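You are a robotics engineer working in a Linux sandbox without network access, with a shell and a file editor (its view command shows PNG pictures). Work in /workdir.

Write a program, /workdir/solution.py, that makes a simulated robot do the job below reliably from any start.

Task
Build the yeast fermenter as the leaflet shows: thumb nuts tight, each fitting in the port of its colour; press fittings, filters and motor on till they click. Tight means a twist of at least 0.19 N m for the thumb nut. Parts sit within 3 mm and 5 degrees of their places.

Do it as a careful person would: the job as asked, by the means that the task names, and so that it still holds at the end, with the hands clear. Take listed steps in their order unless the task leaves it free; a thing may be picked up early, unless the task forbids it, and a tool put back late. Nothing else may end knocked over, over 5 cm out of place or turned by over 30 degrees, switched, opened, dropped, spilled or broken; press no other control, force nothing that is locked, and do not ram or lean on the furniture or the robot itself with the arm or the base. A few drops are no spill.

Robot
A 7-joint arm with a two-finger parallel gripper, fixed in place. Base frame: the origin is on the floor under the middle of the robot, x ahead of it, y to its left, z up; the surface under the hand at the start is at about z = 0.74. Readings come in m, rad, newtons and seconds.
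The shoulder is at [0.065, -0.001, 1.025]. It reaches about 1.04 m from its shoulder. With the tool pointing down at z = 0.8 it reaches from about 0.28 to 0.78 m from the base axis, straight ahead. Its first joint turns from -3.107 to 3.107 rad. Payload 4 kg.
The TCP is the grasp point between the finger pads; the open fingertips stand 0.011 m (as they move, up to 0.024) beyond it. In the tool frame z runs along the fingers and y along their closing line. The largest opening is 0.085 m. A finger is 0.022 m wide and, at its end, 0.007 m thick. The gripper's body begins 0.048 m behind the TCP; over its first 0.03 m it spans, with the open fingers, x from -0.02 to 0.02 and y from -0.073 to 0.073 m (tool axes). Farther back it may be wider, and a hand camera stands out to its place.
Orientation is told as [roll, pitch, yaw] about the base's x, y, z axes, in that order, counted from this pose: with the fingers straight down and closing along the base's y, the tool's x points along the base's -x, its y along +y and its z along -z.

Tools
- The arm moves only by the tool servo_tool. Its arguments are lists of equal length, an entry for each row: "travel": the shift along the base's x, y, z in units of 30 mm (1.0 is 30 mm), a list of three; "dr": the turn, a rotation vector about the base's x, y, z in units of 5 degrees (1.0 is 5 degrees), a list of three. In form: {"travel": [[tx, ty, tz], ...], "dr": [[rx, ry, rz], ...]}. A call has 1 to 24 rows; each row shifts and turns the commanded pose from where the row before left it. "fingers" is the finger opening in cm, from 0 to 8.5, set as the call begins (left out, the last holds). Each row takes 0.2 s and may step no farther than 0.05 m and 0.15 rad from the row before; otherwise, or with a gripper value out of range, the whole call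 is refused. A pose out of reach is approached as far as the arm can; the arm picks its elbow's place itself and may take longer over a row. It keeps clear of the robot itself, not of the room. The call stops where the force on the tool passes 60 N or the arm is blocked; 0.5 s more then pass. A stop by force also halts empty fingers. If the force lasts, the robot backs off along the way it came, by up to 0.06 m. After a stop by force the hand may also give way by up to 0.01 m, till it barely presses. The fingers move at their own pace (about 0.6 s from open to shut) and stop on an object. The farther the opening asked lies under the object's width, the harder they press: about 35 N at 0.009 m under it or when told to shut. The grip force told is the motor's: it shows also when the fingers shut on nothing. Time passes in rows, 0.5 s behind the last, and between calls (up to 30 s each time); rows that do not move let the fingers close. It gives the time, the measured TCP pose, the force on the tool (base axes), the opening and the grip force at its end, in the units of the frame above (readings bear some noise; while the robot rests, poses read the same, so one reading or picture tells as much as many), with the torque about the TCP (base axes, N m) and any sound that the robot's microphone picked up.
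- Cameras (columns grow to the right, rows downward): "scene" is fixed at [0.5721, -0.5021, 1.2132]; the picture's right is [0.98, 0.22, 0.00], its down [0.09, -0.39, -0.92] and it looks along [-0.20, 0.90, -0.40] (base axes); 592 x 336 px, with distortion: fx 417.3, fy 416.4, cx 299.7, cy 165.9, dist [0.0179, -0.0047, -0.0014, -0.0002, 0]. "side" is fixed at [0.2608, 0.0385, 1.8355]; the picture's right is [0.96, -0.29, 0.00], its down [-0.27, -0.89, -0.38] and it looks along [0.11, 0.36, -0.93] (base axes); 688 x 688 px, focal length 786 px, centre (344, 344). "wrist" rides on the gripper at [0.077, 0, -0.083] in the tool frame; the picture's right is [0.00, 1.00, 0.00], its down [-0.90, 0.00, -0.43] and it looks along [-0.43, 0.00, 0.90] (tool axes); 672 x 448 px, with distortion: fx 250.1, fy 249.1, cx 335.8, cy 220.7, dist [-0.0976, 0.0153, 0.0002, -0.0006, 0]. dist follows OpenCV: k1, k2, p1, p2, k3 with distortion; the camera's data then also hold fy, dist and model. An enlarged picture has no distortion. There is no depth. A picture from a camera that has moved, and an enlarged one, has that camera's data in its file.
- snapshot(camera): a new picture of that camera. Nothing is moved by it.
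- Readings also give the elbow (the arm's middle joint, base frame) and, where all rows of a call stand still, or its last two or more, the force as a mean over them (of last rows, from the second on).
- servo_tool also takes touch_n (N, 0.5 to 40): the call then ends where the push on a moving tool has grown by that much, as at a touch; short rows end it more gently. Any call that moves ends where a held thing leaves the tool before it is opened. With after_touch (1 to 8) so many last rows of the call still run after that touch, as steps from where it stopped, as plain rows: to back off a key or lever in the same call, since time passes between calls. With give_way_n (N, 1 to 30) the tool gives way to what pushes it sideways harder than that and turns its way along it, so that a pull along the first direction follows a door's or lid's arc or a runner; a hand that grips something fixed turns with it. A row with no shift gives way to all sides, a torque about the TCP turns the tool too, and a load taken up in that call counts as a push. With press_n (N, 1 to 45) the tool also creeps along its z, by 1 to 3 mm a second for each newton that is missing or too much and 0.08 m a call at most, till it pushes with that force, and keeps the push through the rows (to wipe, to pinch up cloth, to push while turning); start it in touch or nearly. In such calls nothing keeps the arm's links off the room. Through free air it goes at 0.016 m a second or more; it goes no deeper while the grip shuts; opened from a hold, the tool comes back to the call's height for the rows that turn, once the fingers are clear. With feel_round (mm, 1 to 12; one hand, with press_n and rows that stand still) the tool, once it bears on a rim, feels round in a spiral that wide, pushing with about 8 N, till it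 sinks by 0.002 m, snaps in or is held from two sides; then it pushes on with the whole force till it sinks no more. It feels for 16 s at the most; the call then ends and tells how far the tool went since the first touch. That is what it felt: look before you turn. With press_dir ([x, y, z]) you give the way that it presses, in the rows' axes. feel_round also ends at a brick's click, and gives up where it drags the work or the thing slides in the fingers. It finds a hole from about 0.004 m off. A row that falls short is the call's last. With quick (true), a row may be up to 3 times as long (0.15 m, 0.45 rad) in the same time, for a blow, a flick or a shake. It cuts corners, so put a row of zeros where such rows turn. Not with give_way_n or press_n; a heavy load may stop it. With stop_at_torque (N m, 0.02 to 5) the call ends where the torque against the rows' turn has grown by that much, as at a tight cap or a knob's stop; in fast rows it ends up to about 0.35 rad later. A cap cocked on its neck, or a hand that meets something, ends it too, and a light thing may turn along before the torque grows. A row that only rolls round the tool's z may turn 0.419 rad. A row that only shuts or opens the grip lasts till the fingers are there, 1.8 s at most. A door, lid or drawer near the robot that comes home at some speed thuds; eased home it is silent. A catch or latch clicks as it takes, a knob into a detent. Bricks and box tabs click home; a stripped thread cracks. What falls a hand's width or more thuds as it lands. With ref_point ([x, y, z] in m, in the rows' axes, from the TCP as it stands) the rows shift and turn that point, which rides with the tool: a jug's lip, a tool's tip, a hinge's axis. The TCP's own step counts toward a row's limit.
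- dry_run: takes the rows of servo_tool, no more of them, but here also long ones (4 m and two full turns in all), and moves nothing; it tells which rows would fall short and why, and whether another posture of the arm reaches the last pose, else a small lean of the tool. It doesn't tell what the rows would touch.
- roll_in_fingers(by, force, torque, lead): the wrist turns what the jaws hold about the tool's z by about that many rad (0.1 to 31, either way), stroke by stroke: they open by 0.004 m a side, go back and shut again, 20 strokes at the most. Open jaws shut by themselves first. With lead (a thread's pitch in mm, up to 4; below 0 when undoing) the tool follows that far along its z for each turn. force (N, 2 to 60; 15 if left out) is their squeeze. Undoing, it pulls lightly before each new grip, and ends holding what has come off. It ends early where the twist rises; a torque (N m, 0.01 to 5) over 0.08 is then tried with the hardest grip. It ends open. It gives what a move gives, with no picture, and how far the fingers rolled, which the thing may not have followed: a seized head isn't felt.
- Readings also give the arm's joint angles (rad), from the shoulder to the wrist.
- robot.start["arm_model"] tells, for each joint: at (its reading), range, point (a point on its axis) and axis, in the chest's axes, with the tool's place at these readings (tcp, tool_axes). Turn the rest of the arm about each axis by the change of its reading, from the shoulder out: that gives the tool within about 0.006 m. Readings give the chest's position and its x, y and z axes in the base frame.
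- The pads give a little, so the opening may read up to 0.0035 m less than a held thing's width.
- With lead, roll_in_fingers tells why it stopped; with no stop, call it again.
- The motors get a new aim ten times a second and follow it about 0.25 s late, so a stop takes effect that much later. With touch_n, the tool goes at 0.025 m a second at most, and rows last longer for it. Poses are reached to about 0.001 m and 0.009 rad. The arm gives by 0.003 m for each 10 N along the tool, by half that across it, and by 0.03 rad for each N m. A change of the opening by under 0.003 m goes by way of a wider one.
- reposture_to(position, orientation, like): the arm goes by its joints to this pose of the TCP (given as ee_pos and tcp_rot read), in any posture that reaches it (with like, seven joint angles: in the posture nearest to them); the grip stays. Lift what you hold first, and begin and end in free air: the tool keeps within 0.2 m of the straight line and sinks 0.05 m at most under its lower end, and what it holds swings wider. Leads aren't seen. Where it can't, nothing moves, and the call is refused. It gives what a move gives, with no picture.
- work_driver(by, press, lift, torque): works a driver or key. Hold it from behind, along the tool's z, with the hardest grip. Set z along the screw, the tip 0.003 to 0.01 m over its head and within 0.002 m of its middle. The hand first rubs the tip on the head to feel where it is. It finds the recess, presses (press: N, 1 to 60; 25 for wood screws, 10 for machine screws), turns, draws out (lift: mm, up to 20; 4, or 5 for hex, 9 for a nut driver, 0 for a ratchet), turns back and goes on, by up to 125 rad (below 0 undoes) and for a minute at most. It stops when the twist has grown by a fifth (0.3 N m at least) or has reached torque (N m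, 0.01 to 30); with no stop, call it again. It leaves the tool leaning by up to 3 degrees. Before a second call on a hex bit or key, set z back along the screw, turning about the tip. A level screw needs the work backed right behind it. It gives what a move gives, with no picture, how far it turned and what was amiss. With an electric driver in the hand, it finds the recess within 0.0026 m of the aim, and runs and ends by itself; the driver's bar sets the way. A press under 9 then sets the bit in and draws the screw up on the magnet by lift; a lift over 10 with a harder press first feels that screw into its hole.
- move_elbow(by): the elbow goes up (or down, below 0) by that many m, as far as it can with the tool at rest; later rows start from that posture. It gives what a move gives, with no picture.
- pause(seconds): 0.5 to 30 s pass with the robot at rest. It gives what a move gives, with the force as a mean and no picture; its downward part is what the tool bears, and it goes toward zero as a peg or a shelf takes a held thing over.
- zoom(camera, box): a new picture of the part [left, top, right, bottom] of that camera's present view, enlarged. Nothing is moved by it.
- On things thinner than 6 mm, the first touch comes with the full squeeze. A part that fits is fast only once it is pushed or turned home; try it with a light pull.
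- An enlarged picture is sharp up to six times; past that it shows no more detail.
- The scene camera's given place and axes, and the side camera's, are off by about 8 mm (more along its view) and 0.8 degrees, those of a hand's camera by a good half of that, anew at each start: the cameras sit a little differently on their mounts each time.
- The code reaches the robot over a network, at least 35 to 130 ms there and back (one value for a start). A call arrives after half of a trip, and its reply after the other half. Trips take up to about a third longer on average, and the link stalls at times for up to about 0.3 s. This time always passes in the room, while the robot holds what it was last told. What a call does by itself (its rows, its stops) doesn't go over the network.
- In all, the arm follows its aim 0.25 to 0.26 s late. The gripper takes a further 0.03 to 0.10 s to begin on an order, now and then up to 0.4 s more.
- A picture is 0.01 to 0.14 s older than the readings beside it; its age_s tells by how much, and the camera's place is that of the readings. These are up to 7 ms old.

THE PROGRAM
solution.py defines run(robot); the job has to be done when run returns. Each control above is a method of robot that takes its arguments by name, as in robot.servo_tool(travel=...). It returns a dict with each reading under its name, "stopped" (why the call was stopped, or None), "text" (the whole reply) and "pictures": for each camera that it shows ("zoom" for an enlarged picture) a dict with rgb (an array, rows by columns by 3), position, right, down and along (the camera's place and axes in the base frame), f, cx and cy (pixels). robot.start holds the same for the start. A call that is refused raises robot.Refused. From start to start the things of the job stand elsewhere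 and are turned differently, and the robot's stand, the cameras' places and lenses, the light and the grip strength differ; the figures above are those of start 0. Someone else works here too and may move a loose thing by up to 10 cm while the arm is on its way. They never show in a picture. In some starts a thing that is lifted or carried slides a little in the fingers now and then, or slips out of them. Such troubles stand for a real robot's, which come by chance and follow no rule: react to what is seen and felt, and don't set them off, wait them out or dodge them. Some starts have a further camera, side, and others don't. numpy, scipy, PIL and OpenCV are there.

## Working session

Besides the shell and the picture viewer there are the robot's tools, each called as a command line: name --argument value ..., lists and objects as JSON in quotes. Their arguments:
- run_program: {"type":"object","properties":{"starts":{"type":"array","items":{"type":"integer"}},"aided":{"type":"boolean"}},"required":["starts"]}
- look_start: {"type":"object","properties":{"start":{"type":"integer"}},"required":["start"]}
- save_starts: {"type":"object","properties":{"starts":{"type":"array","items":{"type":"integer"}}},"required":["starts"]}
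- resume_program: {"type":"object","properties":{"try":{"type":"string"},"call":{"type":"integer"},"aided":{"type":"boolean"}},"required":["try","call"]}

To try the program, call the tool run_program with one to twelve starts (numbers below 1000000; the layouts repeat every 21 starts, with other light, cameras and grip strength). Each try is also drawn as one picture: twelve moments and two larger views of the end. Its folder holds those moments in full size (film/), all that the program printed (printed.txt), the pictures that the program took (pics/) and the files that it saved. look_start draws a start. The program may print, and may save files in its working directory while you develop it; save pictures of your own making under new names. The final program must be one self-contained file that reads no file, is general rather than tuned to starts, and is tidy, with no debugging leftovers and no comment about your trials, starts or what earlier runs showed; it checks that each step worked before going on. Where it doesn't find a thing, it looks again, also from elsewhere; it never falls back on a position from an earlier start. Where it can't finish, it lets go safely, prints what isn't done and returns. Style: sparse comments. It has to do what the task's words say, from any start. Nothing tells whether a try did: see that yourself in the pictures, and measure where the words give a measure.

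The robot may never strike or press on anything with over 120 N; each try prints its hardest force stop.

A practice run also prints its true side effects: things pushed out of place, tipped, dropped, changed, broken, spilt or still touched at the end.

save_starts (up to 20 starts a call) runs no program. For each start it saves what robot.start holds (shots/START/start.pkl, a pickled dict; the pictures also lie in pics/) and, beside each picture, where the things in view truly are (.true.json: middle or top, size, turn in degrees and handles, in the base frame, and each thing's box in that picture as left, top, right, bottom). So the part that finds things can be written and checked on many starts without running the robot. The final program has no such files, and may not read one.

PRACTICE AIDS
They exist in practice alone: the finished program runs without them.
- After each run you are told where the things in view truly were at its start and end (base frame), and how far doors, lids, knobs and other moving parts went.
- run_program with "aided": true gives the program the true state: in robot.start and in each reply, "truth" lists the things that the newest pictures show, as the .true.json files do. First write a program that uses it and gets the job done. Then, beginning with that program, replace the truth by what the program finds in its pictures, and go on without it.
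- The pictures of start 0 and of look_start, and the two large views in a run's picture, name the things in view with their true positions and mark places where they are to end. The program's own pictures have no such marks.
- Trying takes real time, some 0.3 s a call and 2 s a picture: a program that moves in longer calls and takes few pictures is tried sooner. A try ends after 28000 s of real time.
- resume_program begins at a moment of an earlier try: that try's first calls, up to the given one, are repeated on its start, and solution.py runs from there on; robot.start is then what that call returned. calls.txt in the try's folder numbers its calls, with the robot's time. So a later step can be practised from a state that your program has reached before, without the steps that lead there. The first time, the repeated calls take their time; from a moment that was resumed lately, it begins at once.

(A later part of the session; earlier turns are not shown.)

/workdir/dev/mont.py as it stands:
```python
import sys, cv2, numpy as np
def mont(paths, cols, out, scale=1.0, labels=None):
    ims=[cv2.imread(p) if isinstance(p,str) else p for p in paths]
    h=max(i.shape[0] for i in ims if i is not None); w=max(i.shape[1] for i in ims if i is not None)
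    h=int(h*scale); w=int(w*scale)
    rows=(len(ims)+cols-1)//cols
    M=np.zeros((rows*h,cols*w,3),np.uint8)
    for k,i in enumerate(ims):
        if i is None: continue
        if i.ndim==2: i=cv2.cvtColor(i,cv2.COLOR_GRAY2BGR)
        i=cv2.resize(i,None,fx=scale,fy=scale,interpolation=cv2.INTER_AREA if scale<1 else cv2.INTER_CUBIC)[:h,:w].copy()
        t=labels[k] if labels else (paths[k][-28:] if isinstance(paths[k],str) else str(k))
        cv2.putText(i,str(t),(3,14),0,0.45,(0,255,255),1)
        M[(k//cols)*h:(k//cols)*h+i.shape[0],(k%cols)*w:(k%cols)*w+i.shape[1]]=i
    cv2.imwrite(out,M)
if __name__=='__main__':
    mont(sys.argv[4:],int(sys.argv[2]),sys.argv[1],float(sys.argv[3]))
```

View /workdir/dev/m1.png

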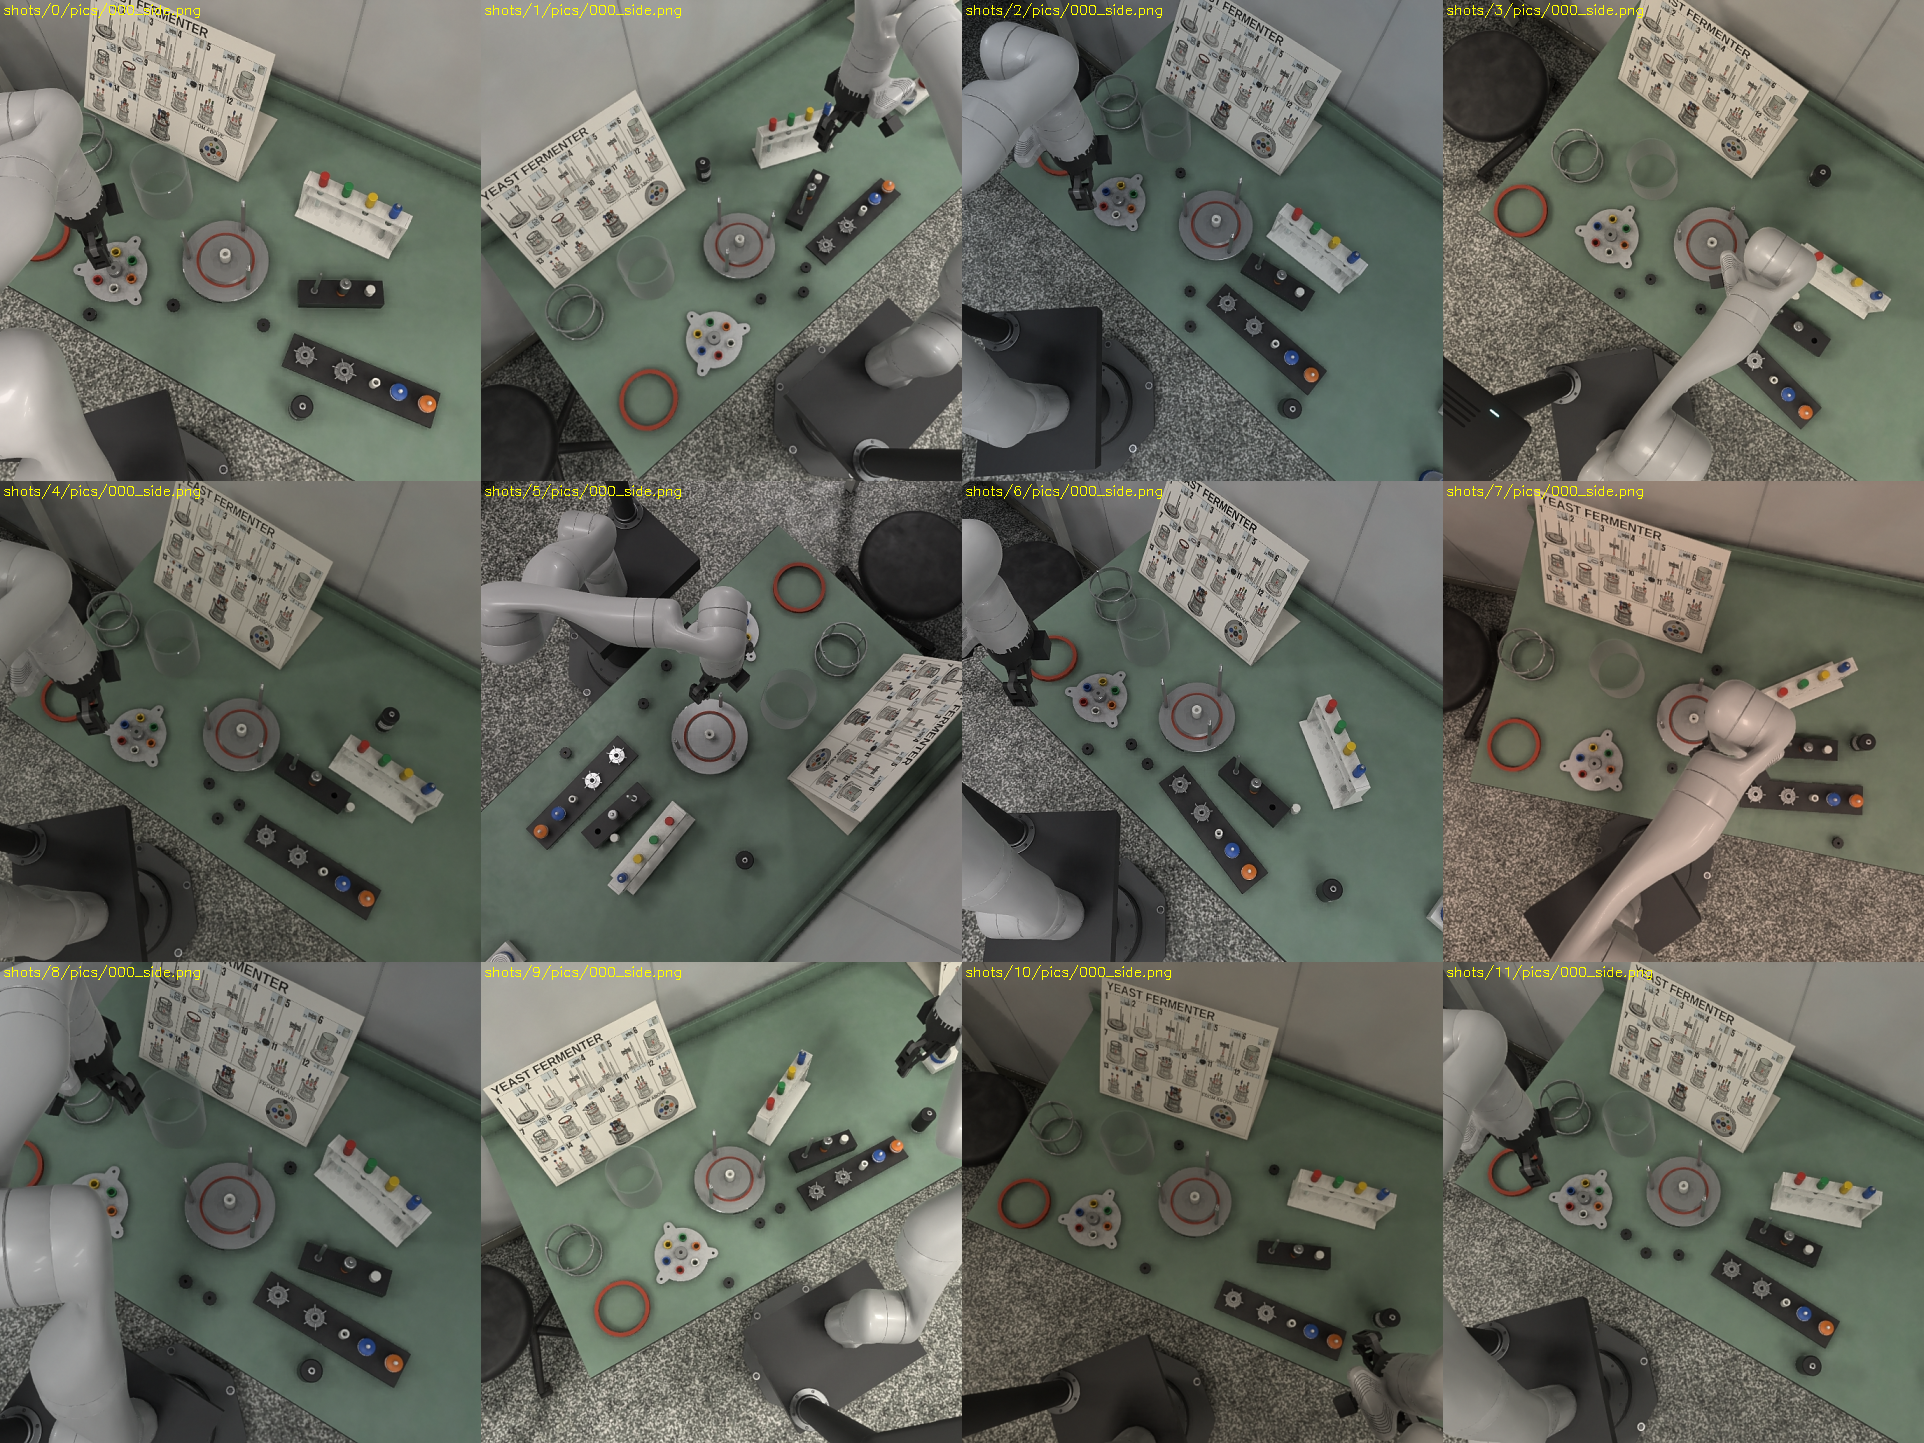

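View /workdir/dev/m3.png

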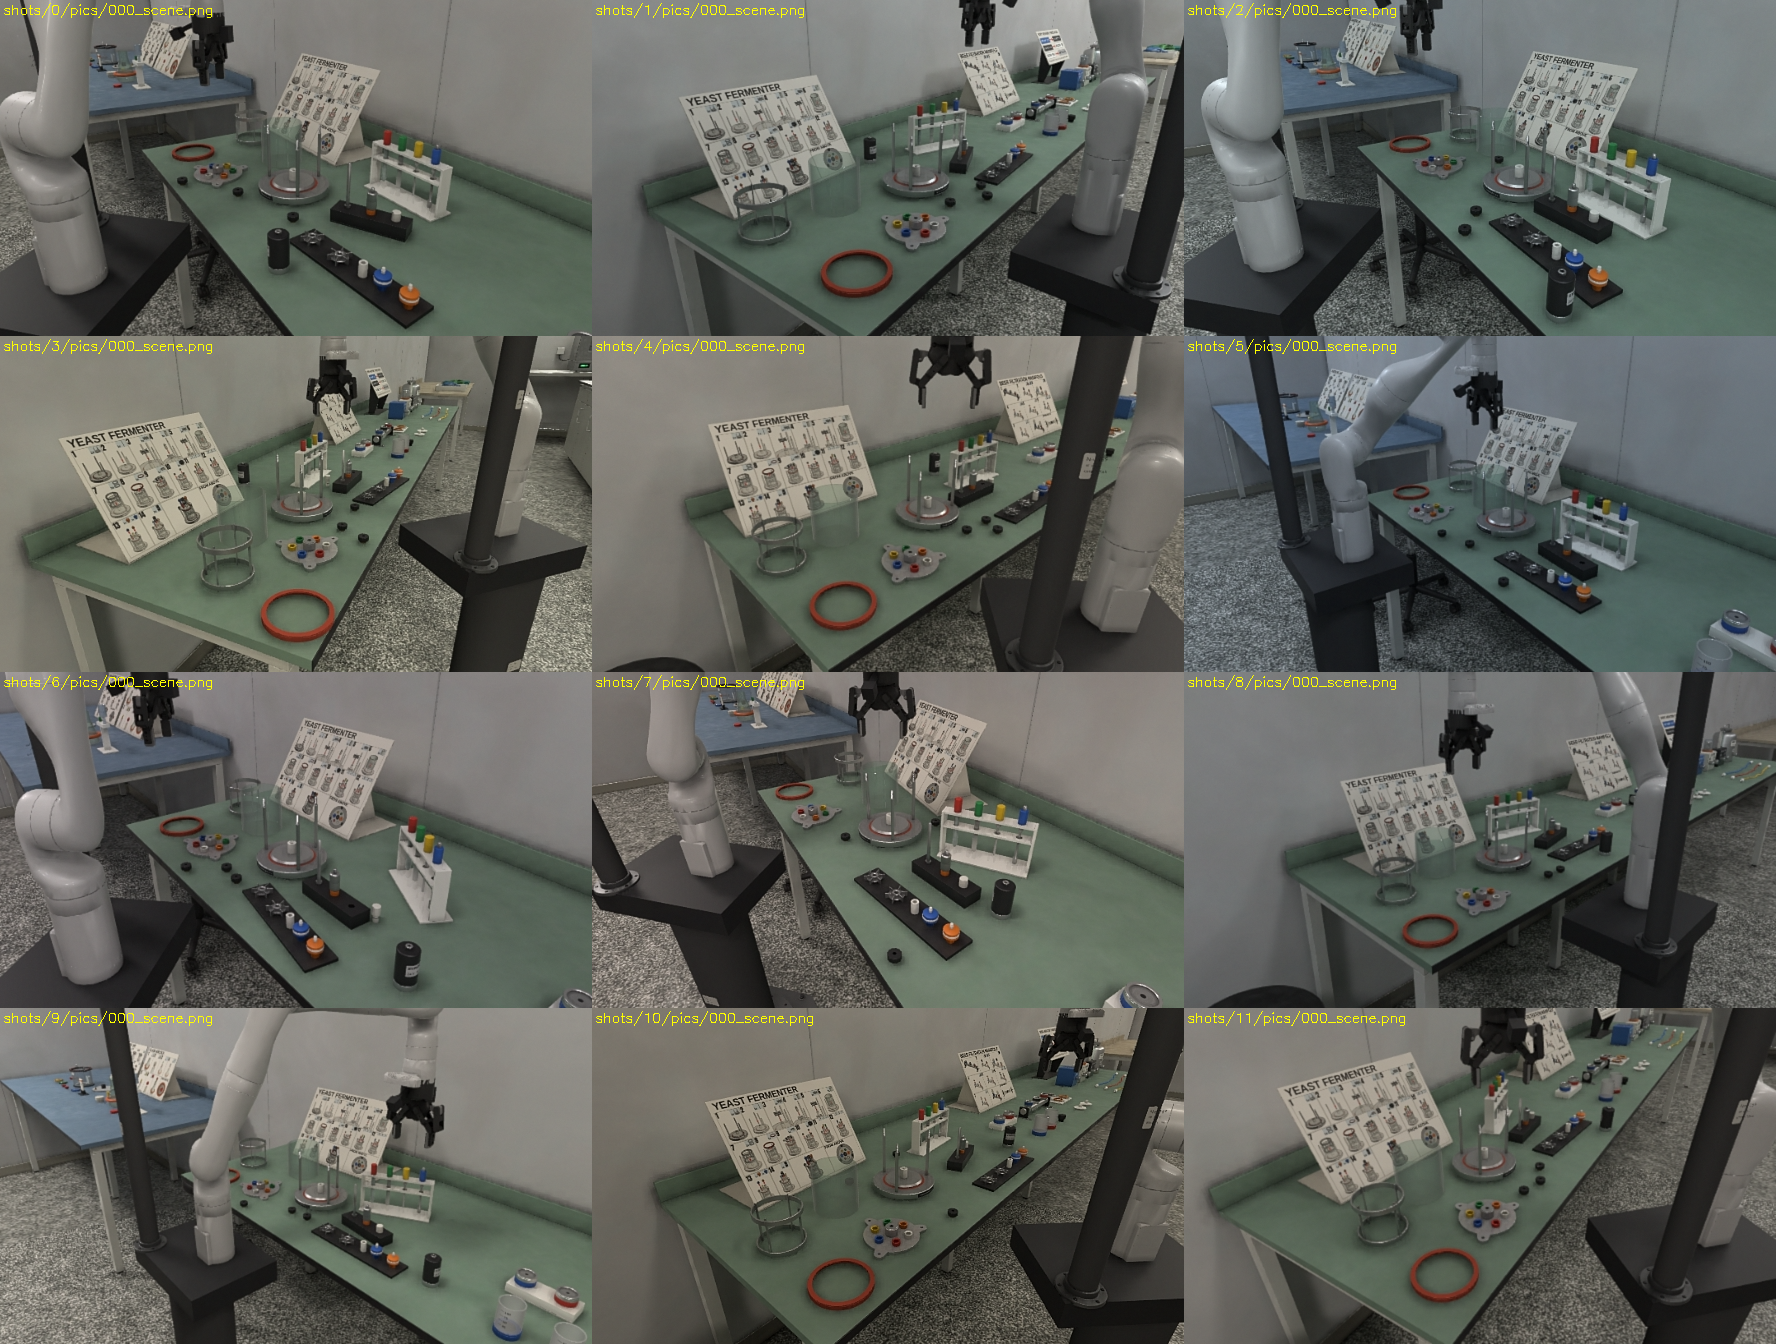

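```bash
cd /workdir; cat > dev/tab.py <<'E'
import json,glob,pickle,numpy as np
for s in range(0,40):
    T={}
    for f in glob.glob(f'shots/{s}/pics/*.true.json'):
        for t in json.load(open(f))['things']:
            T[(t['name'],tuple(t['centre']))]=t
    st=pickle.load(open(f'shots/{s}/start.pkl','rb'))
    print(s, st['ee_pos'], st['tcp_rot'], [c for c in ('scene','side','wrist') if c in st.get('pictures',st)], st['chest position'])
    if s<22:
      print('   ', '; '.join(f"{t['name'][:8]} {t['centre'][0]:.2f},{t['centre'][1]:.2f},{t['centre'][2]:.3f}/{t['yaw']:.0f}" for k,t in sorted(T.items())))
E
python3 dev/tab.py
cat > solution.py <<'E'
import numpy as np
from PIL import Image
def run(robot):
    print([k for k in robot.start])
    print([m for m in dir(robot) if not m.startswith('_')])
    if 'truth' in robot.start: print(robot.start['truth'])
    for k,box in enumerate([[110,0,400,260],[120,0,260,140],[240,20,400,180],[110,100,260,240],[230,140,370,270],[250,270,400,440],[100,330,230,450],[410,220,600,380],[410,370,570,460],[395,460,640,630],[180,190,300,320]]):
        r=robot.zoom(camera='side',box=box)
        p=r['pictures']['zoom']; print(box,p['rgb'].shape,p['f'])
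    for box in [[250,110,350,210],[320,150,420,250],[360,115,460,225],[255,210,440,330],[160,130,260,200]]:
        r=robot.zoom(camera='scene',box=box)
    print(r['text'])
E
```

```text
0 [0.1446, 0.4366, 1.0188] [0.0, 0.0, 0.0] ['scene', 'side', 'wrist'] [0.0001, -0.0003, 1.0247]
    acidity  0.57,0.49,0.829/-44; baffle c 0.12,0.77,0.790/-152; condense 0.55,0.29,0.792/-17; glass cy 0.26,0.62,0.800/78; head pla 0.13,0.49,0.754/-45; impeller 0.44,0.20,0.755/-40; impeller 0.50,0.15,0.755/-40; oxygen p 0.61,0.46,0.829/-44; rim gask -0.02,0.61,0.746/8; spacer s 0.55,0.11,0.762/-40; sparger  0.68,0.39,0.829/-44; stirrer  0.50,0.31,0.811/-17; temperat 0.64,0.42,0.829/-44; thumb nu 0.05,0.40,0.748/-41; thumb nu 0.22,0.37,0.748/-42; thumb nu 0.38,0.28,0.748/121
1 [0.441, -0.1313, 1.1101] [0.0, 0.0, 0.0] ['scene', 'side', 'wrist'] [-0.0001, -0.0, 1.0248]
    acidity  0.66,-0.19,0.829/-112; baffle c 0.61,0.47,0.790/-13; condense 0.48,-0.17,0.792/-69; glass cy 0.58,0.28,0.800/-90; head pla 0.37,0.26,0.754/-86; impeller 0.36,-0.11,0.755/-88; impeller 0.36,-0.19,0.755/-88; oxygen p 0.64,-0.23,0.829/-112; rim gask 0.35,0.46,0.746/58; spacer s 0.36,-0.25,0.762/-88; sparger  0.60,-0.33,0.829/-112; stirrer  0.46,-0.11,0.811/-69; temperat 0.62,-0.28,0.829/-112; thumb nu 0.31,0.02,0.748/24; thumb nu 0.35,-0.03,0.748/156; thumb nu 0.36,0.11,0.748/-157
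2 [0.2182, 0.3759, 1.0767] [0.0, 0.0, 0.0] ['scene', 'side', 'wrist'] [-0.0, 0.0001, 1.0249]
    acidity  0.62,0.37,0.829/-44; baffle c 0.22,0.73,0.790/-56; condense 0.59,0.25,0.792/-37; glass cy 0.34,0.64,0.800/135; head pla 0.22,0.48,0.754/-39; impeller 0.47,0.20,0.755/-45; impeller 0.52,0.15,0.755/-45; oxygen p 0.66,0.33,0.829/-44; rim gask 0.07,0.62,0.746/-46; spacer s 0.56,0.10,0.762/-45; sparger  0.73,0.26,0.829/-44; stirrer  0.54,0.28,0.811/-37; temperat 0.70,0.30,0.829/-44; thumb nu 0.37,0.54,0.748/50; thumb nu 0.38,0.15,0.748/79; thumb nu 0.38,0.24,0.748/-78
3 [0.4043, 0.3165, 1.0129] [0.0, 0.0, 0.0] ['scene', 'side', 'wrist'] [-0.0002, -0.0, 1.0248]
    acidity  0.56,0.35,0.829/-45; baffle c 0.07,0.69,0.790/-122; condense 0.50,0.21,0.792/-46; glass cy 0.24,0.62,0.800/-123; head pla 0.12,0.50,0.754/-45; impeller 0.35,0.21,0.755/-56; impeller 0.40,0.14,0.755/-56; oxygen p 0.60,0.31,0.829/-45; rim gask -0.09,0.60,0.746/88; spacer s 0.43,0.10,0.762/-56; sparger  0.67,0.24,0.829/-45; stirrer  0.46,0.24,0.811/-46; temperat 0.63,0.28,0.829/-45; thumb nu 0.11,0.35,0.748/-134; thumb nu 0.19,0.38,0.748/-175; thumb nu 0.29,0.28,0.748/146
4 [0.2134, 0.3098, 1.1075] [0.0, 0.0, 0.0] ['scene', 'side', 'wrist'] [0.0001, -0.0001, 1.0248]
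    acidity  0.69,0.21,0.829/-47; baffle c 0.20,0.67,0.790/-123; condense 0.59,0.18,0.792/-45; glass cy 0.33,0.57,0.800/-21; head pla 0.22,0.38,0.754/-46; impeller 0.46,0.09,0.755/-43; impeller 0.52,0.03,0.755/-43; oxygen p 0.72,0.17,0.829/-47; rim gask 0.06,0.50,0.746/140; spacer s 0.56,-0.01,0.762/-43; sparger  0.79,0.10,0.829/-47; stirrer  0.55,0.22,0.811/-45; temperat 0.75,0.14,0.829/-47; thumb nu 0.36,0.22,0.748/51; thumb nu 0.36,0.14,0.748/-121; thumb nu 0.42,0.16,0.748/44
5 [0.4692, -0.0212, 1.0471] [0.0, -0.002, -0.002] ['scene', 'side', 'wrist'] [-0.0, 0.0001, 1.0247]
    acidity  0.58,-0.29,0.829/-85; baffle c 0.58,0.27,0.790/66; condense 0.48,-0.37,0.792/-93; glass cy 0.57,0.09,0.800/77; head pla 0.37,0.13,0.754/-98; impeller 0.38,-0.28,0.755/-89; impeller 0.38,-0.35,0.755/-89; oxygen p 0.58,-0.34,0.829/-85; rim gask 0.40,0.33,0.746/-32; spacer s 0.38,-0.41,0.762/-89; sparger  0.59,-0.44,0.829/-85; stirrer  0.48,-0.32,0.811/-93; temperat 0.59,-0.39,0.829/-85; thumb nu 0.28,-0.35,0.748/-56; thumb nu 0.30,-0.04,0.748/-101; thumb nu 0.33,-0.14,0.748/-2
6 [0.0623, 0.3708, 1.071] [0.0, 0.0, 0.0] ['scene', 'side', 'wrist'] [0.0001, -0.0, 1.0247]
    acidity  0.63,0.39,0.829/-76; baffle c 0.14,0.77,0.790/43; condense 0.47,0.24,0.792/-47; glass cy 0.22,0.64,0.800/55; head pla 0.12,0.50,0.754/-39; impeller 0.30,0.27,0.755/-54; impeller 0.35,0.20,0.755/-54; oxygen p 0.64,0.34,0.829/-76; rim gask -0.02,0.61,0.746/135; spacer s 0.39,0.15,0.762/-54; sparger  0.67,0.25,0.829/-76; stirrer  0.43,0.29,0.811/-47; temperat 0.66,0.29,0.829/-76; thumb nu 0.09,0.36,0.748/-86; thumb nu 0.19,0.37,0.748/83; thumb nu 0.23,0.32,0.748/151
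7 [0.2457, -0.3886, 1.0457] [0.0, 0.0, 0.0] ['scene', 'side', 'wrist'] [0.0001, 0.0, 1.0249]
    acidity  0.26,-0.57,0.829/-101; baffle c 0.68,-0.13,0.790/-11; condense 0.12,-0.56,0.792/-127; glass cy 0.52,-0.29,0.800/-128; head pla 0.38,-0.13,0.754/-144; impeller 0.04,-0.47,0.755/-127; impeller 0.09,-0.41,0.755/-127; oxygen p 0.25,-0.62,0.829/-101; rim gask 0.52,0.02,0.746/105; spacer s 0.01,-0.52,0.762/-127; sparger  0.23,-0.72,0.829/-101; stirrer  0.15,-0.52,0.811/-127; temperat 0.24,-0.67,0.829/-101; thumb nu -0.12,-0.51,0.748/-177; thumb nu 0.26,-0.27,0.748/107; thumb nu 0.40,-0.50,0.748/169
8 [0.4734, 0.2542, 1.0787] [0.0, 0.0, 0.0] ['scene', 'side', 'wrist'] [0.0, 0.0, 1.0248]
    acidity  0.67,-0.09,0.829/-103; baffle c 0.55,0.44,0.790/16; condense 0.50,-0.20,0.792/-79; glass cy 0.60,0.25,0.800/-97; head pla 0.38,0.30,0.754/-85; impeller 0.39,-0.19,0.755/-90; impeller 0.39,-0.11,0.755/-90; oxygen p 0.66,-0.14,0.829/-103; rim gask 0.34,0.49,0.746/-83; spacer s 0.39,-0.25,0.762/-90; sparger  0.64,-0.24,0.829/-103; stirrer  0.49,-0.14,0.811/-79; temperat 0.65,-0.19,0.829/-103; thumb nu 0.32,-0.00,0.748/92; thumb nu 0.33,0.06,0.748/8; thumb nu 0.63,-0.00,0.748/-120
9 [0.431, -0.3303, 1.0764] [0.0, 0.0, 0.0] ['scene', 'side', 'wrist'] [-0.0002, -0.0001, 1.0248]
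    acidity  0.58,-0.10,0.829/-62; baffle c 0.51,0.47,0.790/64; condense 0.45,-0.19,0.792/-97; glass cy 0.60,0.27,0.800/55; head pla 0.40,0.26,0.754/-92; impeller 0.36,-0.20,0.755/-90; impeller 0.36,-0.12,0.755/-90; oxygen p 0.60,-0.14,0.829/-62; rim gask 0.34,0.44,0.746/-91; spacer s 0.36,-0.26,0.762/-90; sparger  0.65,-0.23,0.829/-62; stirrer  0.46,-0.13,0.811/-97; temperat 0.63,-0.18,0.829/-62; thumb nu 0.27,0.19,0.748/-44; thumb nu 0.36,0.05,0.748/-53; thumb nu 0.37,-0.01,0.748/-105
10 [0.5053, -0.0102, 1.0528] [0.0, 0.0, 0.0] ['scene', 'side', 'wrist'] [0.0001, -0.0, 1.0249]
    acidity  0.64,0.38,0.829/-39; baffle c 0.12,0.77,0.790/-105; condense 0.55,0.25,0.792/-28; glass cy 0.28,0.66,0.800/-42; head pla 0.14,0.53,0.754/-49; impeller 0.38,0.21,0.755/-45; impeller 0.43,0.16,0.755/-45; oxygen p 0.68,0.35,0.829/-39; rim gask -0.01,0.62,0.746/-30; spacer s 0.48,0.11,0.762/-45; sparger  0.76,0.29,0.829/-39; stirrer  0.50,0.28,0.811/-28; temperat 0.72,0.32,0.829/-39; thumb nu 0.21,0.36,0.748/87; thumb nu 0.40,0.63,0.748/-126; thumb nu 0.60,0.47,0.748/-82
11 [0.1939, 0.4169, 1.072] [0.0, 0.0, 0.0] ['scene', 'side', 'wrist'] [0.0001, 0.0003, 1.025]
    acidity  0.69,0.32,0.829/-28; baffle c 0.22,0.68,0.790/42; condense 0.65,0.21,0.792/-40; glass cy 0.37,0.58,0.800/46; head pla 0.22,0.45,0.754/-45; impeller 0.51,0.18,0.755/-49; impeller 0.56,0.12,0.755/-49; oxygen p 0.74,0.29,0.829/-28; rim gask 0.06,0.56,0.746/111; spacer s 0.60,0.08,0.762/-49; sparger  0.82,0.24,0.829/-28; stirrer  0.60,0.24,0.811/-40; temperat 0.78,0.27,0.829/-28; thumb nu 0.29,0.33,0.748/76; thumb nu 0.33,0.27,0.748/-93; thumb nu 0.40,0.25,0.748/-107
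12 [0.4326, -0.0795, 1.0999] [0.0, 0.0, 0.0] ['scene', 'side', 'wrist'] [0.0001, -0.0001, 1.0249]
    acidity  0.57,-0.07,0.829/-93; baffle c 0.61,0.50,0.790/124; condense 0.47,-0.10,0.792/-85; glass cy 0.56,0.32,0.800/15; head pla 0.35,0.32,0.754/-99; impeller 0.37,-0.16,0.755/-100; impeller 0.38,-0.08,0.755/-100; oxygen p 0.56,-0.12,0.829/-93; rim gask 0.40,0.51,0.746/-158; spacer s 0.36,-0.22,0.762/-100; sparger  0.56,-0.22,0.829/-93; stirrer  0.47,-0.04,0.811/-85; temperat 0.56,-0.17,0.829/-93; thumb nu 0.31,0.05,0.748/-107; thumb nu 0.31,0.12,0.748/-93; thumb nu 0.31,0.16,0.748/-165
13 [0.0867, 0.3664, 1.1006] [0.0, 0.0, 0.0] ['scene', 'side', 'wrist'] [0.0001, -0.0001, 1.0247]
    acidity  0.65,0.30,0.829/-44; baffle c 0.22,0.76,0.790/-37; condense 0.54,0.26,0.792/-41; glass cy 0.30,0.64,0.800/-44; head pla 0.18,0.51,0.754/-63; impeller 0.36,0.24,0.755/-48; impeller 0.42,0.18,0.755/-48; oxygen p 0.69,0.27,0.829/-44; rim gask 0.03,0.68,0.746/29; spacer s 0.46,0.13,0.762/-48; sparger  0.76,0.20,0.829/-44; stirrer  0.49,0.30,0.811/-41; temperat 0.72,0.23,0.829/-44; thumb nu 0.25,0.36,0.748/-143; thumb nu 0.26,0.30,0.748/140; thumb nu 0.55,0.54,0.748/126
14 [0.4363, -0.1448, 1.0555] [0.0, 0.0, 0.0] ['scene', 'side', 'wrist'] [-0.0, -0.0001, 1.0248]
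    acidity  0.71,-0.14,0.829/-108; baffle c 0.57,0.39,0.790/-40; condense 0.53,-0.24,0.792/-78; glass cy 0.55,0.19,0.800/98; head pla 0.37,0.24,0.754/-98; impeller 0.36,-0.23,0.755/-76; impeller 0.38,-0.31,0.755/-76; oxygen p 0.69,-0.19,0.829/-108; rim gask 0.39,0.43,0.746/114; spacer s 0.40,-0.37,0.762/-76; sparger  0.66,-0.28,0.829/-108; stirrer  0.51,-0.18,0.811/-78; temperat 0.68,-0.23,0.829/-108; thumb nu 0.28,-0.04,0.748/-143; thumb nu 0.38,-0.11,0.748/60; thumb nu 0.64,-0.05,0.748/-120
15 [0.4424, 0.3102, 1.0708] [0.0, 0.0, 0.0] ['scene', 'side', 'wrist'] [-0.0, 0.0, 1.0248]
    acidity  0.66,-0.11,0.829/-56; baffle c 0.60,0.52,0.790/-134; condense 0.48,-0.14,0.792/-78; glass cy 0.60,0.31,0.800/-24; head pla 0.37,0.29,0.754/-101; impeller 0.38,-0.11,0.755/-88; impeller 0.38,-0.19,0.755/-88; oxygen p 0.69,-0.15,0.829/-56; rim gask 0.41,0.48,0.746/-5; spacer s 0.39,-0.25,0.762/-88; sparger  0.75,-0.23,0.829/-56; stirrer  0.47,-0.09,0.811/-78; temperat 0.72,-0.19,0.829/-56; thumb nu 0.29,-0.02,0.748/157; thumb nu 0.31,-0.29,0.748/37; thumb nu 0.64,-0.01,0.748/-18
16 [0.222, 0.4131, 1.0662] [0.0, 0.0, 0.0] ['scene', 'side', 'wrist'] [-0.0002, -0.0002, 1.0247]
    acidity  0.66,0.35,0.829/-33; baffle c 0.21,0.66,0.790/134; condense 0.64,0.13,0.792/-68; glass cy 0.36,0.50,0.800/56; head pla 0.21,0.37,0.754/-33; impeller 0.49,0.06,0.755/-36; impeller 0.56,0.02,0.755/-36; oxygen p 0.70,0.32,0.829/-33; rim gask 0.03,0.52,0.746/113; spacer s 0.60,-0.02,0.762/-36; sparger  0.78,0.27,0.829/-33; stirrer  0.62,0.18,0.811/-68; temperat 0.74,0.30,0.829/-33; thumb nu 0.50,-0.06,0.748/-148; thumb nu 0.54,0.23,0.748/73; thumb nu 0.58,0.39,0.748/-135
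17 [0.1976, 0.4152, 1.0875] [0.0, 0.0, 0.0] ['scene', 'side', 'wrist'] [-0.0001, 0.0002, 1.0248]
    acidity  0.63,0.39,0.829/-49; baffle c 0.15,0.72,0.790/134; condense 0.50,0.24,0.792/-28; glass cy 0.30,0.66,0.800/-144; head pla 0.11,0.51,0.754/-30; impeller 0.35,0.20,0.755/-37; impeller 0.41,0.15,0.755/-37; oxygen p 0.66,0.35,0.829/-49; rim gask -0.04,0.67,0.746/-110; spacer s 0.46,0.11,0.762/-37; sparger  0.73,0.28,0.829/-49; stirrer  0.45,0.26,0.811/-28; temperat 0.70,0.32,0.829/-49; thumb nu 0.20,0.36,0.748/-83; thumb nu 0.23,0.56,0.748/29; thumb nu 0.49,0.51,0.748/148
18 [0.4189, -0.1893, 1.1042] [0.0, 0.0, 0.0] ['scene', 'side', 'wrist'] [0.0001, 0.0, 1.0249]
    acidity  0.62,-0.13,0.829/-86; baffle c 0.57,0.45,0.790/134; condense 0.51,-0.20,0.792/-65; glass cy 0.56,0.28,0.800/106; head pla 0.39,0.29,0.754/-86; impeller 0.37,-0.10,0.755/-89; impeller 0.37,-0.18,0.755/-89; oxygen p 0.62,-0.18,0.829/-86; rim gask 0.32,0.51,0.746/-123; spacer s 0.37,-0.24,0.762/-89; sparger  0.63,-0.28,0.829/-86; stirrer  0.48,-0.15,0.811/-65; temperat 0.63,-0.23,0.829/-86; thumb nu 0.27,0.32,0.748/-102; thumb nu 0.29,-0.18,0.748/-75; thumb nu 0.38,0.05,0.748/162
19 [0.5389, 0.0697, 1.0051] [0.0, 0.0, 0.0] ['scene', 'side', 'wrist'] [0.0, 0.0001, 1.0248]
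    acidity  0.61,0.27,0.829/-44; baffle c 0.17,0.69,0.790/149; condense 0.53,0.18,0.792/-47; glass cy 0.32,0.56,0.800/-60; head pla 0.18,0.43,0.754/-58; impeller 0.45,0.11,0.755/-41; impeller 0.51,0.06,0.755/-41; oxygen p 0.65,0.24,0.829/-44; rim gask 0.04,0.56,0.746/-35; spacer s 0.55,0.02,0.762/-41; sparger  0.72,0.17,0.829/-44; stirrer  0.49,0.22,0.811/-47; temperat 0.69,0.20,0.829/-44; thumb nu 0.27,0.25,0.748/-110; thumb nu 0.27,0.32,0.748/-149; thumb nu 0.47,-0.02,0.748/-122
20 [0.1777, 0.3317, 1.1038] [0.0, 0.0, 0.0] ['scene', 'side', 'wrist'] [-0.0002, 0.0001, 1.025]
    acidity  0.66,0.38,0.829/-61; baffle c 0.12,0.78,0.790/136; condense 0.53,0.29,0.792/-35; glass cy 0.26,0.67,0.800/-103; head pla 0.15,0.52,0.754/-45; impeller 0.32,0.26,0.755/-44; impeller 0.38,0.21,0.755/-44; oxygen p 0.68,0.34,0.829/-61; rim gask -0.01,0.69,0.746/145; spacer s 0.42,0.17,0.762/-44; sparger  0.73,0.25,0.829/-61; stirrer  0.48,0.32,0.811/-35; temperat 0.71,0.29,0.829/-61; thumb nu 0.06,0.58,0.748/114; thumb nu 0.29,0.34,0.748/-52; thumb nu 0.55,0.49,0.748/175
21 [0.4325, 0.3289, 1.0679] [0.0, 0.0, 0.0] ['scene', 'side', 'wrist'] [0.0001, 0.0001, 1.0248]
    acidity  0.57,0.49,0.829/-44; baffle c 0.12,0.77,0.790/-152; condense 0.55,0.29,0.792/-17; glass cy 0.26,0.62,0.800/78; head pla 0.13,0.49,0.754/-45; impeller 0.44,0.20,0.755/-40; impeller 0.50,0.15,0.755/-40; oxygen p 0.61,0.46,0.829/-44; rim gask -0.02,0.61,0.746/8; spacer s 0.55,0.11,0.762/-40; sparger  0.68,0.39,0.829/-44; stirrer  0.50,0.31,0.811/-17; temperat 0.64,0.42,0.829/-44; thumb nu 0.05,0.40,0.748/-41; thumb nu 0.22,0.37,0.748/-42; thumb nu 0.38,0.28,0.748/121
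22 [0.4598, 0.0135, 1.0661] [0.0, 0.0, 0.0] ['scene', 'side', 'wrist'] [0.0, -0.0, 1.0249]
23 [0.5432, -0.0177, 1.0138] [0.0, 0.0, 0.0] ['scene', 'side', 'wrist'] [-0.0001, -0.0001, 1.0248]
24 [0.1407, 0.4378, 1.0544] [0.0, 0.0, 0.0] ['scene', 'side', 'wrist'] [-0.0002, -0.0, 1.0248]
25 [0.5428, -0.0324, 1.0106] [0.0, -0.002, 0.0] ['scene', 'side', 'wrist'] [0.0001, 0.0001, 1.0246]
26 [0.3529, -0.2944, 1.091] [0.0, 0.0, 0.0] ['scene', 'side', 'wrist'] [0.0, 0.0001, 1.0249]
27 [0.1226, 0.3556, 1.0873] [0.0, 0.0, 0.0] ['scene', 'side', 'wrist'] [0.0001, 0.0002, 1.0249]
28 [0.2214, -0.4031, 1.0466] [0.0, 0.0, 0.0] ['scene', 'side', 'wrist'] [-0.0001, -0.0, 1.0247]
29 [0.5223, 0.1491, 1.0906] [0.0, 0.0, 0.0] ['scene', 'side', 'wrist'] [-0.0001, -0.0, 1.0249]
30 [0.4584, -0.0419, 1.0668] [0.0, -0.002, -0.002] ['scene', 'side', 'wrist'] [0.0, -0.0, 1.0247]
31 [0.4599, -0.0081, 1.1111] [0.0, -0.002, 0.0] ['scene', 'side', 'wrist'] [0.0001, -0.0001, 1.0248]
32 [0.4571, 0.0518, 1.0938] [0.0, 0.0, -0.002] ['scene', 'side', 'wrist'] [-0.0002, -0.0001, 1.0249]
33 [0.4565, -0.0548, 1.1099] [0.0, 0.0, 0.0] ['scene', 'side', 'wrist'] [-0.0001, 0.0, 1.0248]
34 [0.3278, 0.3224, 1.0255] [0.0, 0.0, 0.0] ['scene', 'side', 'wrist'] [-0.0002, 0.0002, 1.0249]
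35 [0.5323, -0.1094, 1.0107] [0.0, 0.0, 0.0] ['scene', 'side', 'wrist'] [-0.0002, -0.0, 1.0249]
36 [0.3104, -0.339, 1.0244] [0.0, 0.0, 0.0] ['scene', 'side', 'wrist'] [-0.0, -0.0002, 1.0248]
37 [0.1355, 0.4394, 1.0625] [0.0, 0.0, 0.0] ['scene', 'side', 'wrist'] [-0.0001, -0.0001, 1.025]
38 [0.1721, 0.3346, 1.105] [0.0, 0.0, 0.0] ['scene', 'side', 'wrist'] [-0.0, -0.0001, 1.0248]
39 [0.45, -0.0952, 1.0801] [0.0, 0.0, 0.0] ['scene', 'side', 'wrist'] [0.0003, 0.0001, 1.0247]
```

run_program --starts '[0]' --aided true

```text
start 0: the program ran to its end; ended at 2 s after 16 calls; force stops 0; side effects: none; picture: runs/003_start0/film.png
truly, at the start (base frame, m): stirrer shaft middle [0.497, 0.311, 0.811], turned -17.0 degrees; impeller middle [0.44, 0.197, 0.755], turned -40.0 degrees; impeller middle [0.502, 0.146, 0.755], turned -40.0 degrees; spacer sleeve middle [0.548, 0.108, 0.762], turned -40.0 degrees; glass cylinder middle [0.264, 0.624, 0.8], turned 78.0 degrees; baffle cage middle [0.12, 0.773, 0.79], turned -152.0 degrees; rim gasket middle [-0.019, 0.613, 0.746], turned 8.0 degrees; head plate middle [0.129, 0.486, 0.754], turned -45.0 degrees; thumb nut middle [0.381, 0.279, 0.748], turned 121.0 degrees; thumb nut middle [0.218, 0.37, 0.748], turned -42.0 degrees; thumb nut middle [0.052, 0.401, 0.748], turned -41.0 degrees; acidity probe middle [0.57, 0.494, 0.829], turned -44.0 degrees; oxygen probe middle [0.606, 0.459, 0.829], turned -44.0 degrees; temperature probe middle [0.642, 0.424, 0.829], turned -44.0 degrees; sparger tube middle [0.677, 0.389, 0.829], turned -44.0 degrees; condenser middle [0.549, 0.294, 0.792], turned -17.0 degrees
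truly, at the end (base frame, m): stirrer shaft middle [0.497, 0.311, 0.811], turned -17.0 degrees; impeller middle [0.44, 0.197, 0.755], turned -40.0 degrees; impeller middle [0.502, 0.146, 0.755], turned -40.0 degrees; spacer sleeve middle [0.548, 0.108, 0.762], turned -40.0 degrees; glass cylinder middle [0.264, 0.624, 0.8], turned 78.0 degrees; baffle cage middle [0.12, 0.773, 0.79], turned -152.0 degrees; rim gasket middle [-0.019, 0.613, 0.746], turned 8.0 degrees; head plate middle [0.129, 0.486, 0.754], turned -45.0 degrees; thumb nut middle [0.381, 0.279, 0.748], turned 121.0 degrees; thumb nut middle [0.218, 0.37, 0.748], turned -42.0 degrees; thumb nut middle [0.052, 0.401, 0.748], turned -41.0 degrees; acidity probe middle [0.57, 0.494, 0.829], turned -44.0 degrees; oxygen probe middle [0.606, 0.459, 0.829], turned -44.0 degrees; temperature probe middle [0.642, 0.424, 0.829], turned -44.0 degrees; sparger tube middle [0.677, 0.389, 0.829], turned -44.0 degrees; condenser middle [0.549, 0.294, 0.792], turned -17.0 degrees
 {'name': 'impeller', 'centre': [0.502, 0.146, 0.755], 'size': [0.048, 0.042, 0.014], 'yaw': -40.0, 'tilt': 0, 'foot_top_z': [0.748, 0.762]}, {'name': 'spacer sleeve', 'centre': [0.548, 0.108, 0.762], 'size': [0.016, 0.016, 0.028], 'yaw': -40.0, 'tilt': 0, 'foot_top_z': [0.748, 0.776]}, {'name': 'glass cylinder', 'centre': [0.264, 0.624, 0.8], 'size': [0.12, 0.12, 0.12], 'yaw': 78.0, 'tilt': 0, 'foot_top_z': [0.74, 0.86]}, {'name': 'baffle cage', 'centre': [0.12, 0.773, 0.79], 'size': [0.109, 0.109, 0.1], 'yaw': -152.0, 'tilt': 0, 'foot_top_z': [0.74, 0.84]}, {'name': 'rim gasket', 'centre': [-0.019, 0.613, 0.746], 'size': [0.129, 0.129, 0.012], 'yaw': 8.0, 'tilt': 0, 'foot_top_z': [0.74, 0.752]}, {'name': 'head plate', 'centre': [0.129, 0.486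, 0.754], 'size': [0.164, 0.155, 0.028], 'yaw': -45.0, 'tilt': 0, 'foot_top_z': [0.74, 0.768]}, {'name': 'thumb nut', 'centre': [0.381, 0.279, 0.748], 'size': [0.026, 0.026, 0.017], 'yaw': 121.0, 'tilt': 0, 'foot_top_z': [0.74, 0.757]}, {'name': 'thumb nut', 'centre': [0.218, 0.37, 0.748], 'size': [0.026, 0.026, 0.017], 'yaw': -42.0, 'tilt': 0, 'foot_top_z': [0.74, 0.757]}, {'name': 'thumb nut', 'centre': [0.052, 0.401, 0.748], 'size': [0.026, 0.026, 0.017], 'yaw': -41.0, 'tilt': 0, 'foot_top_z': [0.74, 0.757]}, {'name': 'acidity probe', 'centre': [0.57, 0.494, 0.829], 'size': [0.018, 0.018, 0.134], 'yaw': -44.0, 'tilt': 0, 'foot_top_z': [0.762, 0.896]}, {'name': 'oxygen probe', 'centre': [0.606, 0.459, 0.829], 'size': [0.018, 0.018, 0.134], 'yaw': -44.0, 'tilt': 0, 'foot_top_z': [0.762, 0.896]}, {'name': 'temperature probe', 'centre': [0.642, 0.424, 0.829], 'size': [0.018, 0.018, 0.134], 'yaw': -44.0, 'tilt': 0, 'foot_top_z': [0.762, 0.896]}, {'name': 'sparger tube', 'centre': [0.677, 0.389, 0.829], 'size': [0.018, 0.018, 0.154], 'yaw': -44.0, 'tilt': 0, 'foot_top_z': [0.752, 0.906]}, {'name': 'condenser', 'centre': [0.549, 0.294, 0.792], 'size': [0.022, 0.022, 0.084], 'yaw': -17.0, 'tilt': 0, 'foot_top_z': [0.75, 0.834]}]
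[110, 0, 400, 260] (688, 688, 3) 1864.5
[120, 0, 260, 140] (688, 688, 3) 3862.3
[240, 20, 400, 180] (688, 688, 3) 3379.5
[110, 100, 260, 240] (688, 688, 3) 3604.8
[230, 140, 370, 270] (688, 688, 3) 3862.3
[250, 270, 400, 440] (688, 688, 3) 3180.7
[100, 330, 230, 450] (688, 688, 3) 4159.4
[410, 220, 600, 380] (688, 688, 3) 2845.9
[410, 370, 570, 460] (688, 688, 3) 3379.5
[395, 460, 640, 630] (688, 688, 3) 2207.0
[180, 190, 300, 320] (688, 688, 3) 4159.4
4.77 times; it has an f, cx and cy of its own
```

```bash
cd /workdir; ls -R runs/003_start0; head -c 1500 runs/003_start0/printed.txt; cat runs/003_start0/calls.txt; P=runs/003_start0/pics; python3 dev/mont.py dev/m1.png 2 1 $(ls $P/*zoom*.png | sed -n 2,5p);  python3 dev/mont.py dev/m2.png 3 1 $(ls $P/*zoom*.png | sed -n 6,11p); python3 dev/mont.py dev/m3.png 3 1 $(ls $P/*zoom*.png | sed -n 12,16p)
```

```text
runs/003_start0:
calls.txt
film
film.png
pics
printed.txt
solution.py

runs/003_start0/film:
00_0s.png
01_0s.png
02_0s.png
03_0s.png
04_0s.png
05_0s.png
06_2s.png
07_2s.png
08_2s.png
09_2s.png
10_2s.png
11_2s.png

runs/003_start0/pics:
000_scene.json
000_scene.png
000_side.json
000_side.png
000_wrist.json
000_wrist.png
001_zoom.json
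001_zoom.png
002_zoom.json
002_zoom.png
003_zoom.json
003_zoom.png
004_zoom.json
004_zoom.png
005_zoom.json
005_zoom.png
006_zoom.json
006_zoom.png
007_zoom.json
007_zoom.png
008_zoom.json
008_zoom.png
009_zoom.json
009_zoom.png
010_zoom.json
010_zoom.png
011_zoom.json
011_zoom.png
012_zoom.json
012_zoom.png
013_zoom.json
013_zoom.png
014_zoom.json
014_zoom.png
015_zoom.json
015_zoom.png
016_zoom.json
016_zoom.png
['stopped', 'text', 'time_s', 'ee_pos', 'tcp_rot', 'force', 'ft_torque', 'grip_width', 'finger_force', 'joint angles', 'elbow', 'chest position', 'chest axes', 'truth', 'pictures', 'arm_model']
['Refused', 'start']
[{'name': 'stirrer shaft', 'centre': [0.497, 0.311, 0.811], 'size': [0.014, 0.014, 0.135], 'yaw': -17.0, 'tilt': 0, 'foot_top_z': [0.744, 0.879]}, {'name': 'impeller', 'centre': [0.44, 0.197, 0.755], 'size': [0.048, 0.042, 0.014], 'yaw': -40.0, 'tilt': 0, 'foot_top_z': [0.748, 0.762]}, {'name': 'impeller', 'centre': [0.502, 0.146, 0.755], 'size': [0.048, 0.042, 0.014], 'yaw': -40.0, 'tilt': 0, 'foot_top_z': [0.748, 0.762]}, {'name': 'spacer sleeve', 'centre': [0.548, 0.108, 0.762], 'size': [0.016, 0.016, 0.028], 'yaw': -40.0, 'tilt': 0, 'foot_top_z': [0.748, 0.776]}, {'name': 'glass cylinder', 'centre': [0.264, 0.624, 0.8], 'size': [0.12, 0.12, 0.12], 'yaw': 78.0, 'tilt': 0, 'foot_top_z': [0.74, 0.86]}, {'name': 'baffle cage', 'centre': [0.12, 0.773, 0.79], 'size': [0.109, 0.109, 0.1], 'yaw': -152.0, 'tilt': 0, 'foot_top_z': [0.74, 0.84]}, {'name': 'rim gasket', 'centre': [-0.019, 0.613, 0.746], 'size': [0.129, 0.129, 0.012], 'yaw': 8.0, 'tilt': 0, 'foot_top_z': [0.74, 0.752]}, {'name': 'head plate', 'centre': [0.129, 0.486, 0.754], 'size': [0.164, 0.155, 0.028], 'yaw': -45.0, 'tilt': 0, 'foot_top_z': [0.74, 0.768]}, {'name': 'thumb nut', 'centre': [0.381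, 0.279, 0.748], 'size': [0.026, 0.026, 0.017], 'yaw': 121.0, 'tilt': 0, 'foot_top_z': [0.74, 0.757]}, {'name': 1 0.1 s zoom
2 0.3 s zoom
3 0.4 s zoom
4 0.5 s zoom
5 0.6 s zoom
6 0.8 s zoom
7 0.9 s zoom
8 1.0 s zoom
9 1.1 s zoom
10 1.2 s zoom
11 1.3 s zoom
12 1.4 s zoom
13 1.6 s zoom
14 1.7 s zoom
15 1.8 s zoom
16 1.9 s zoom
```

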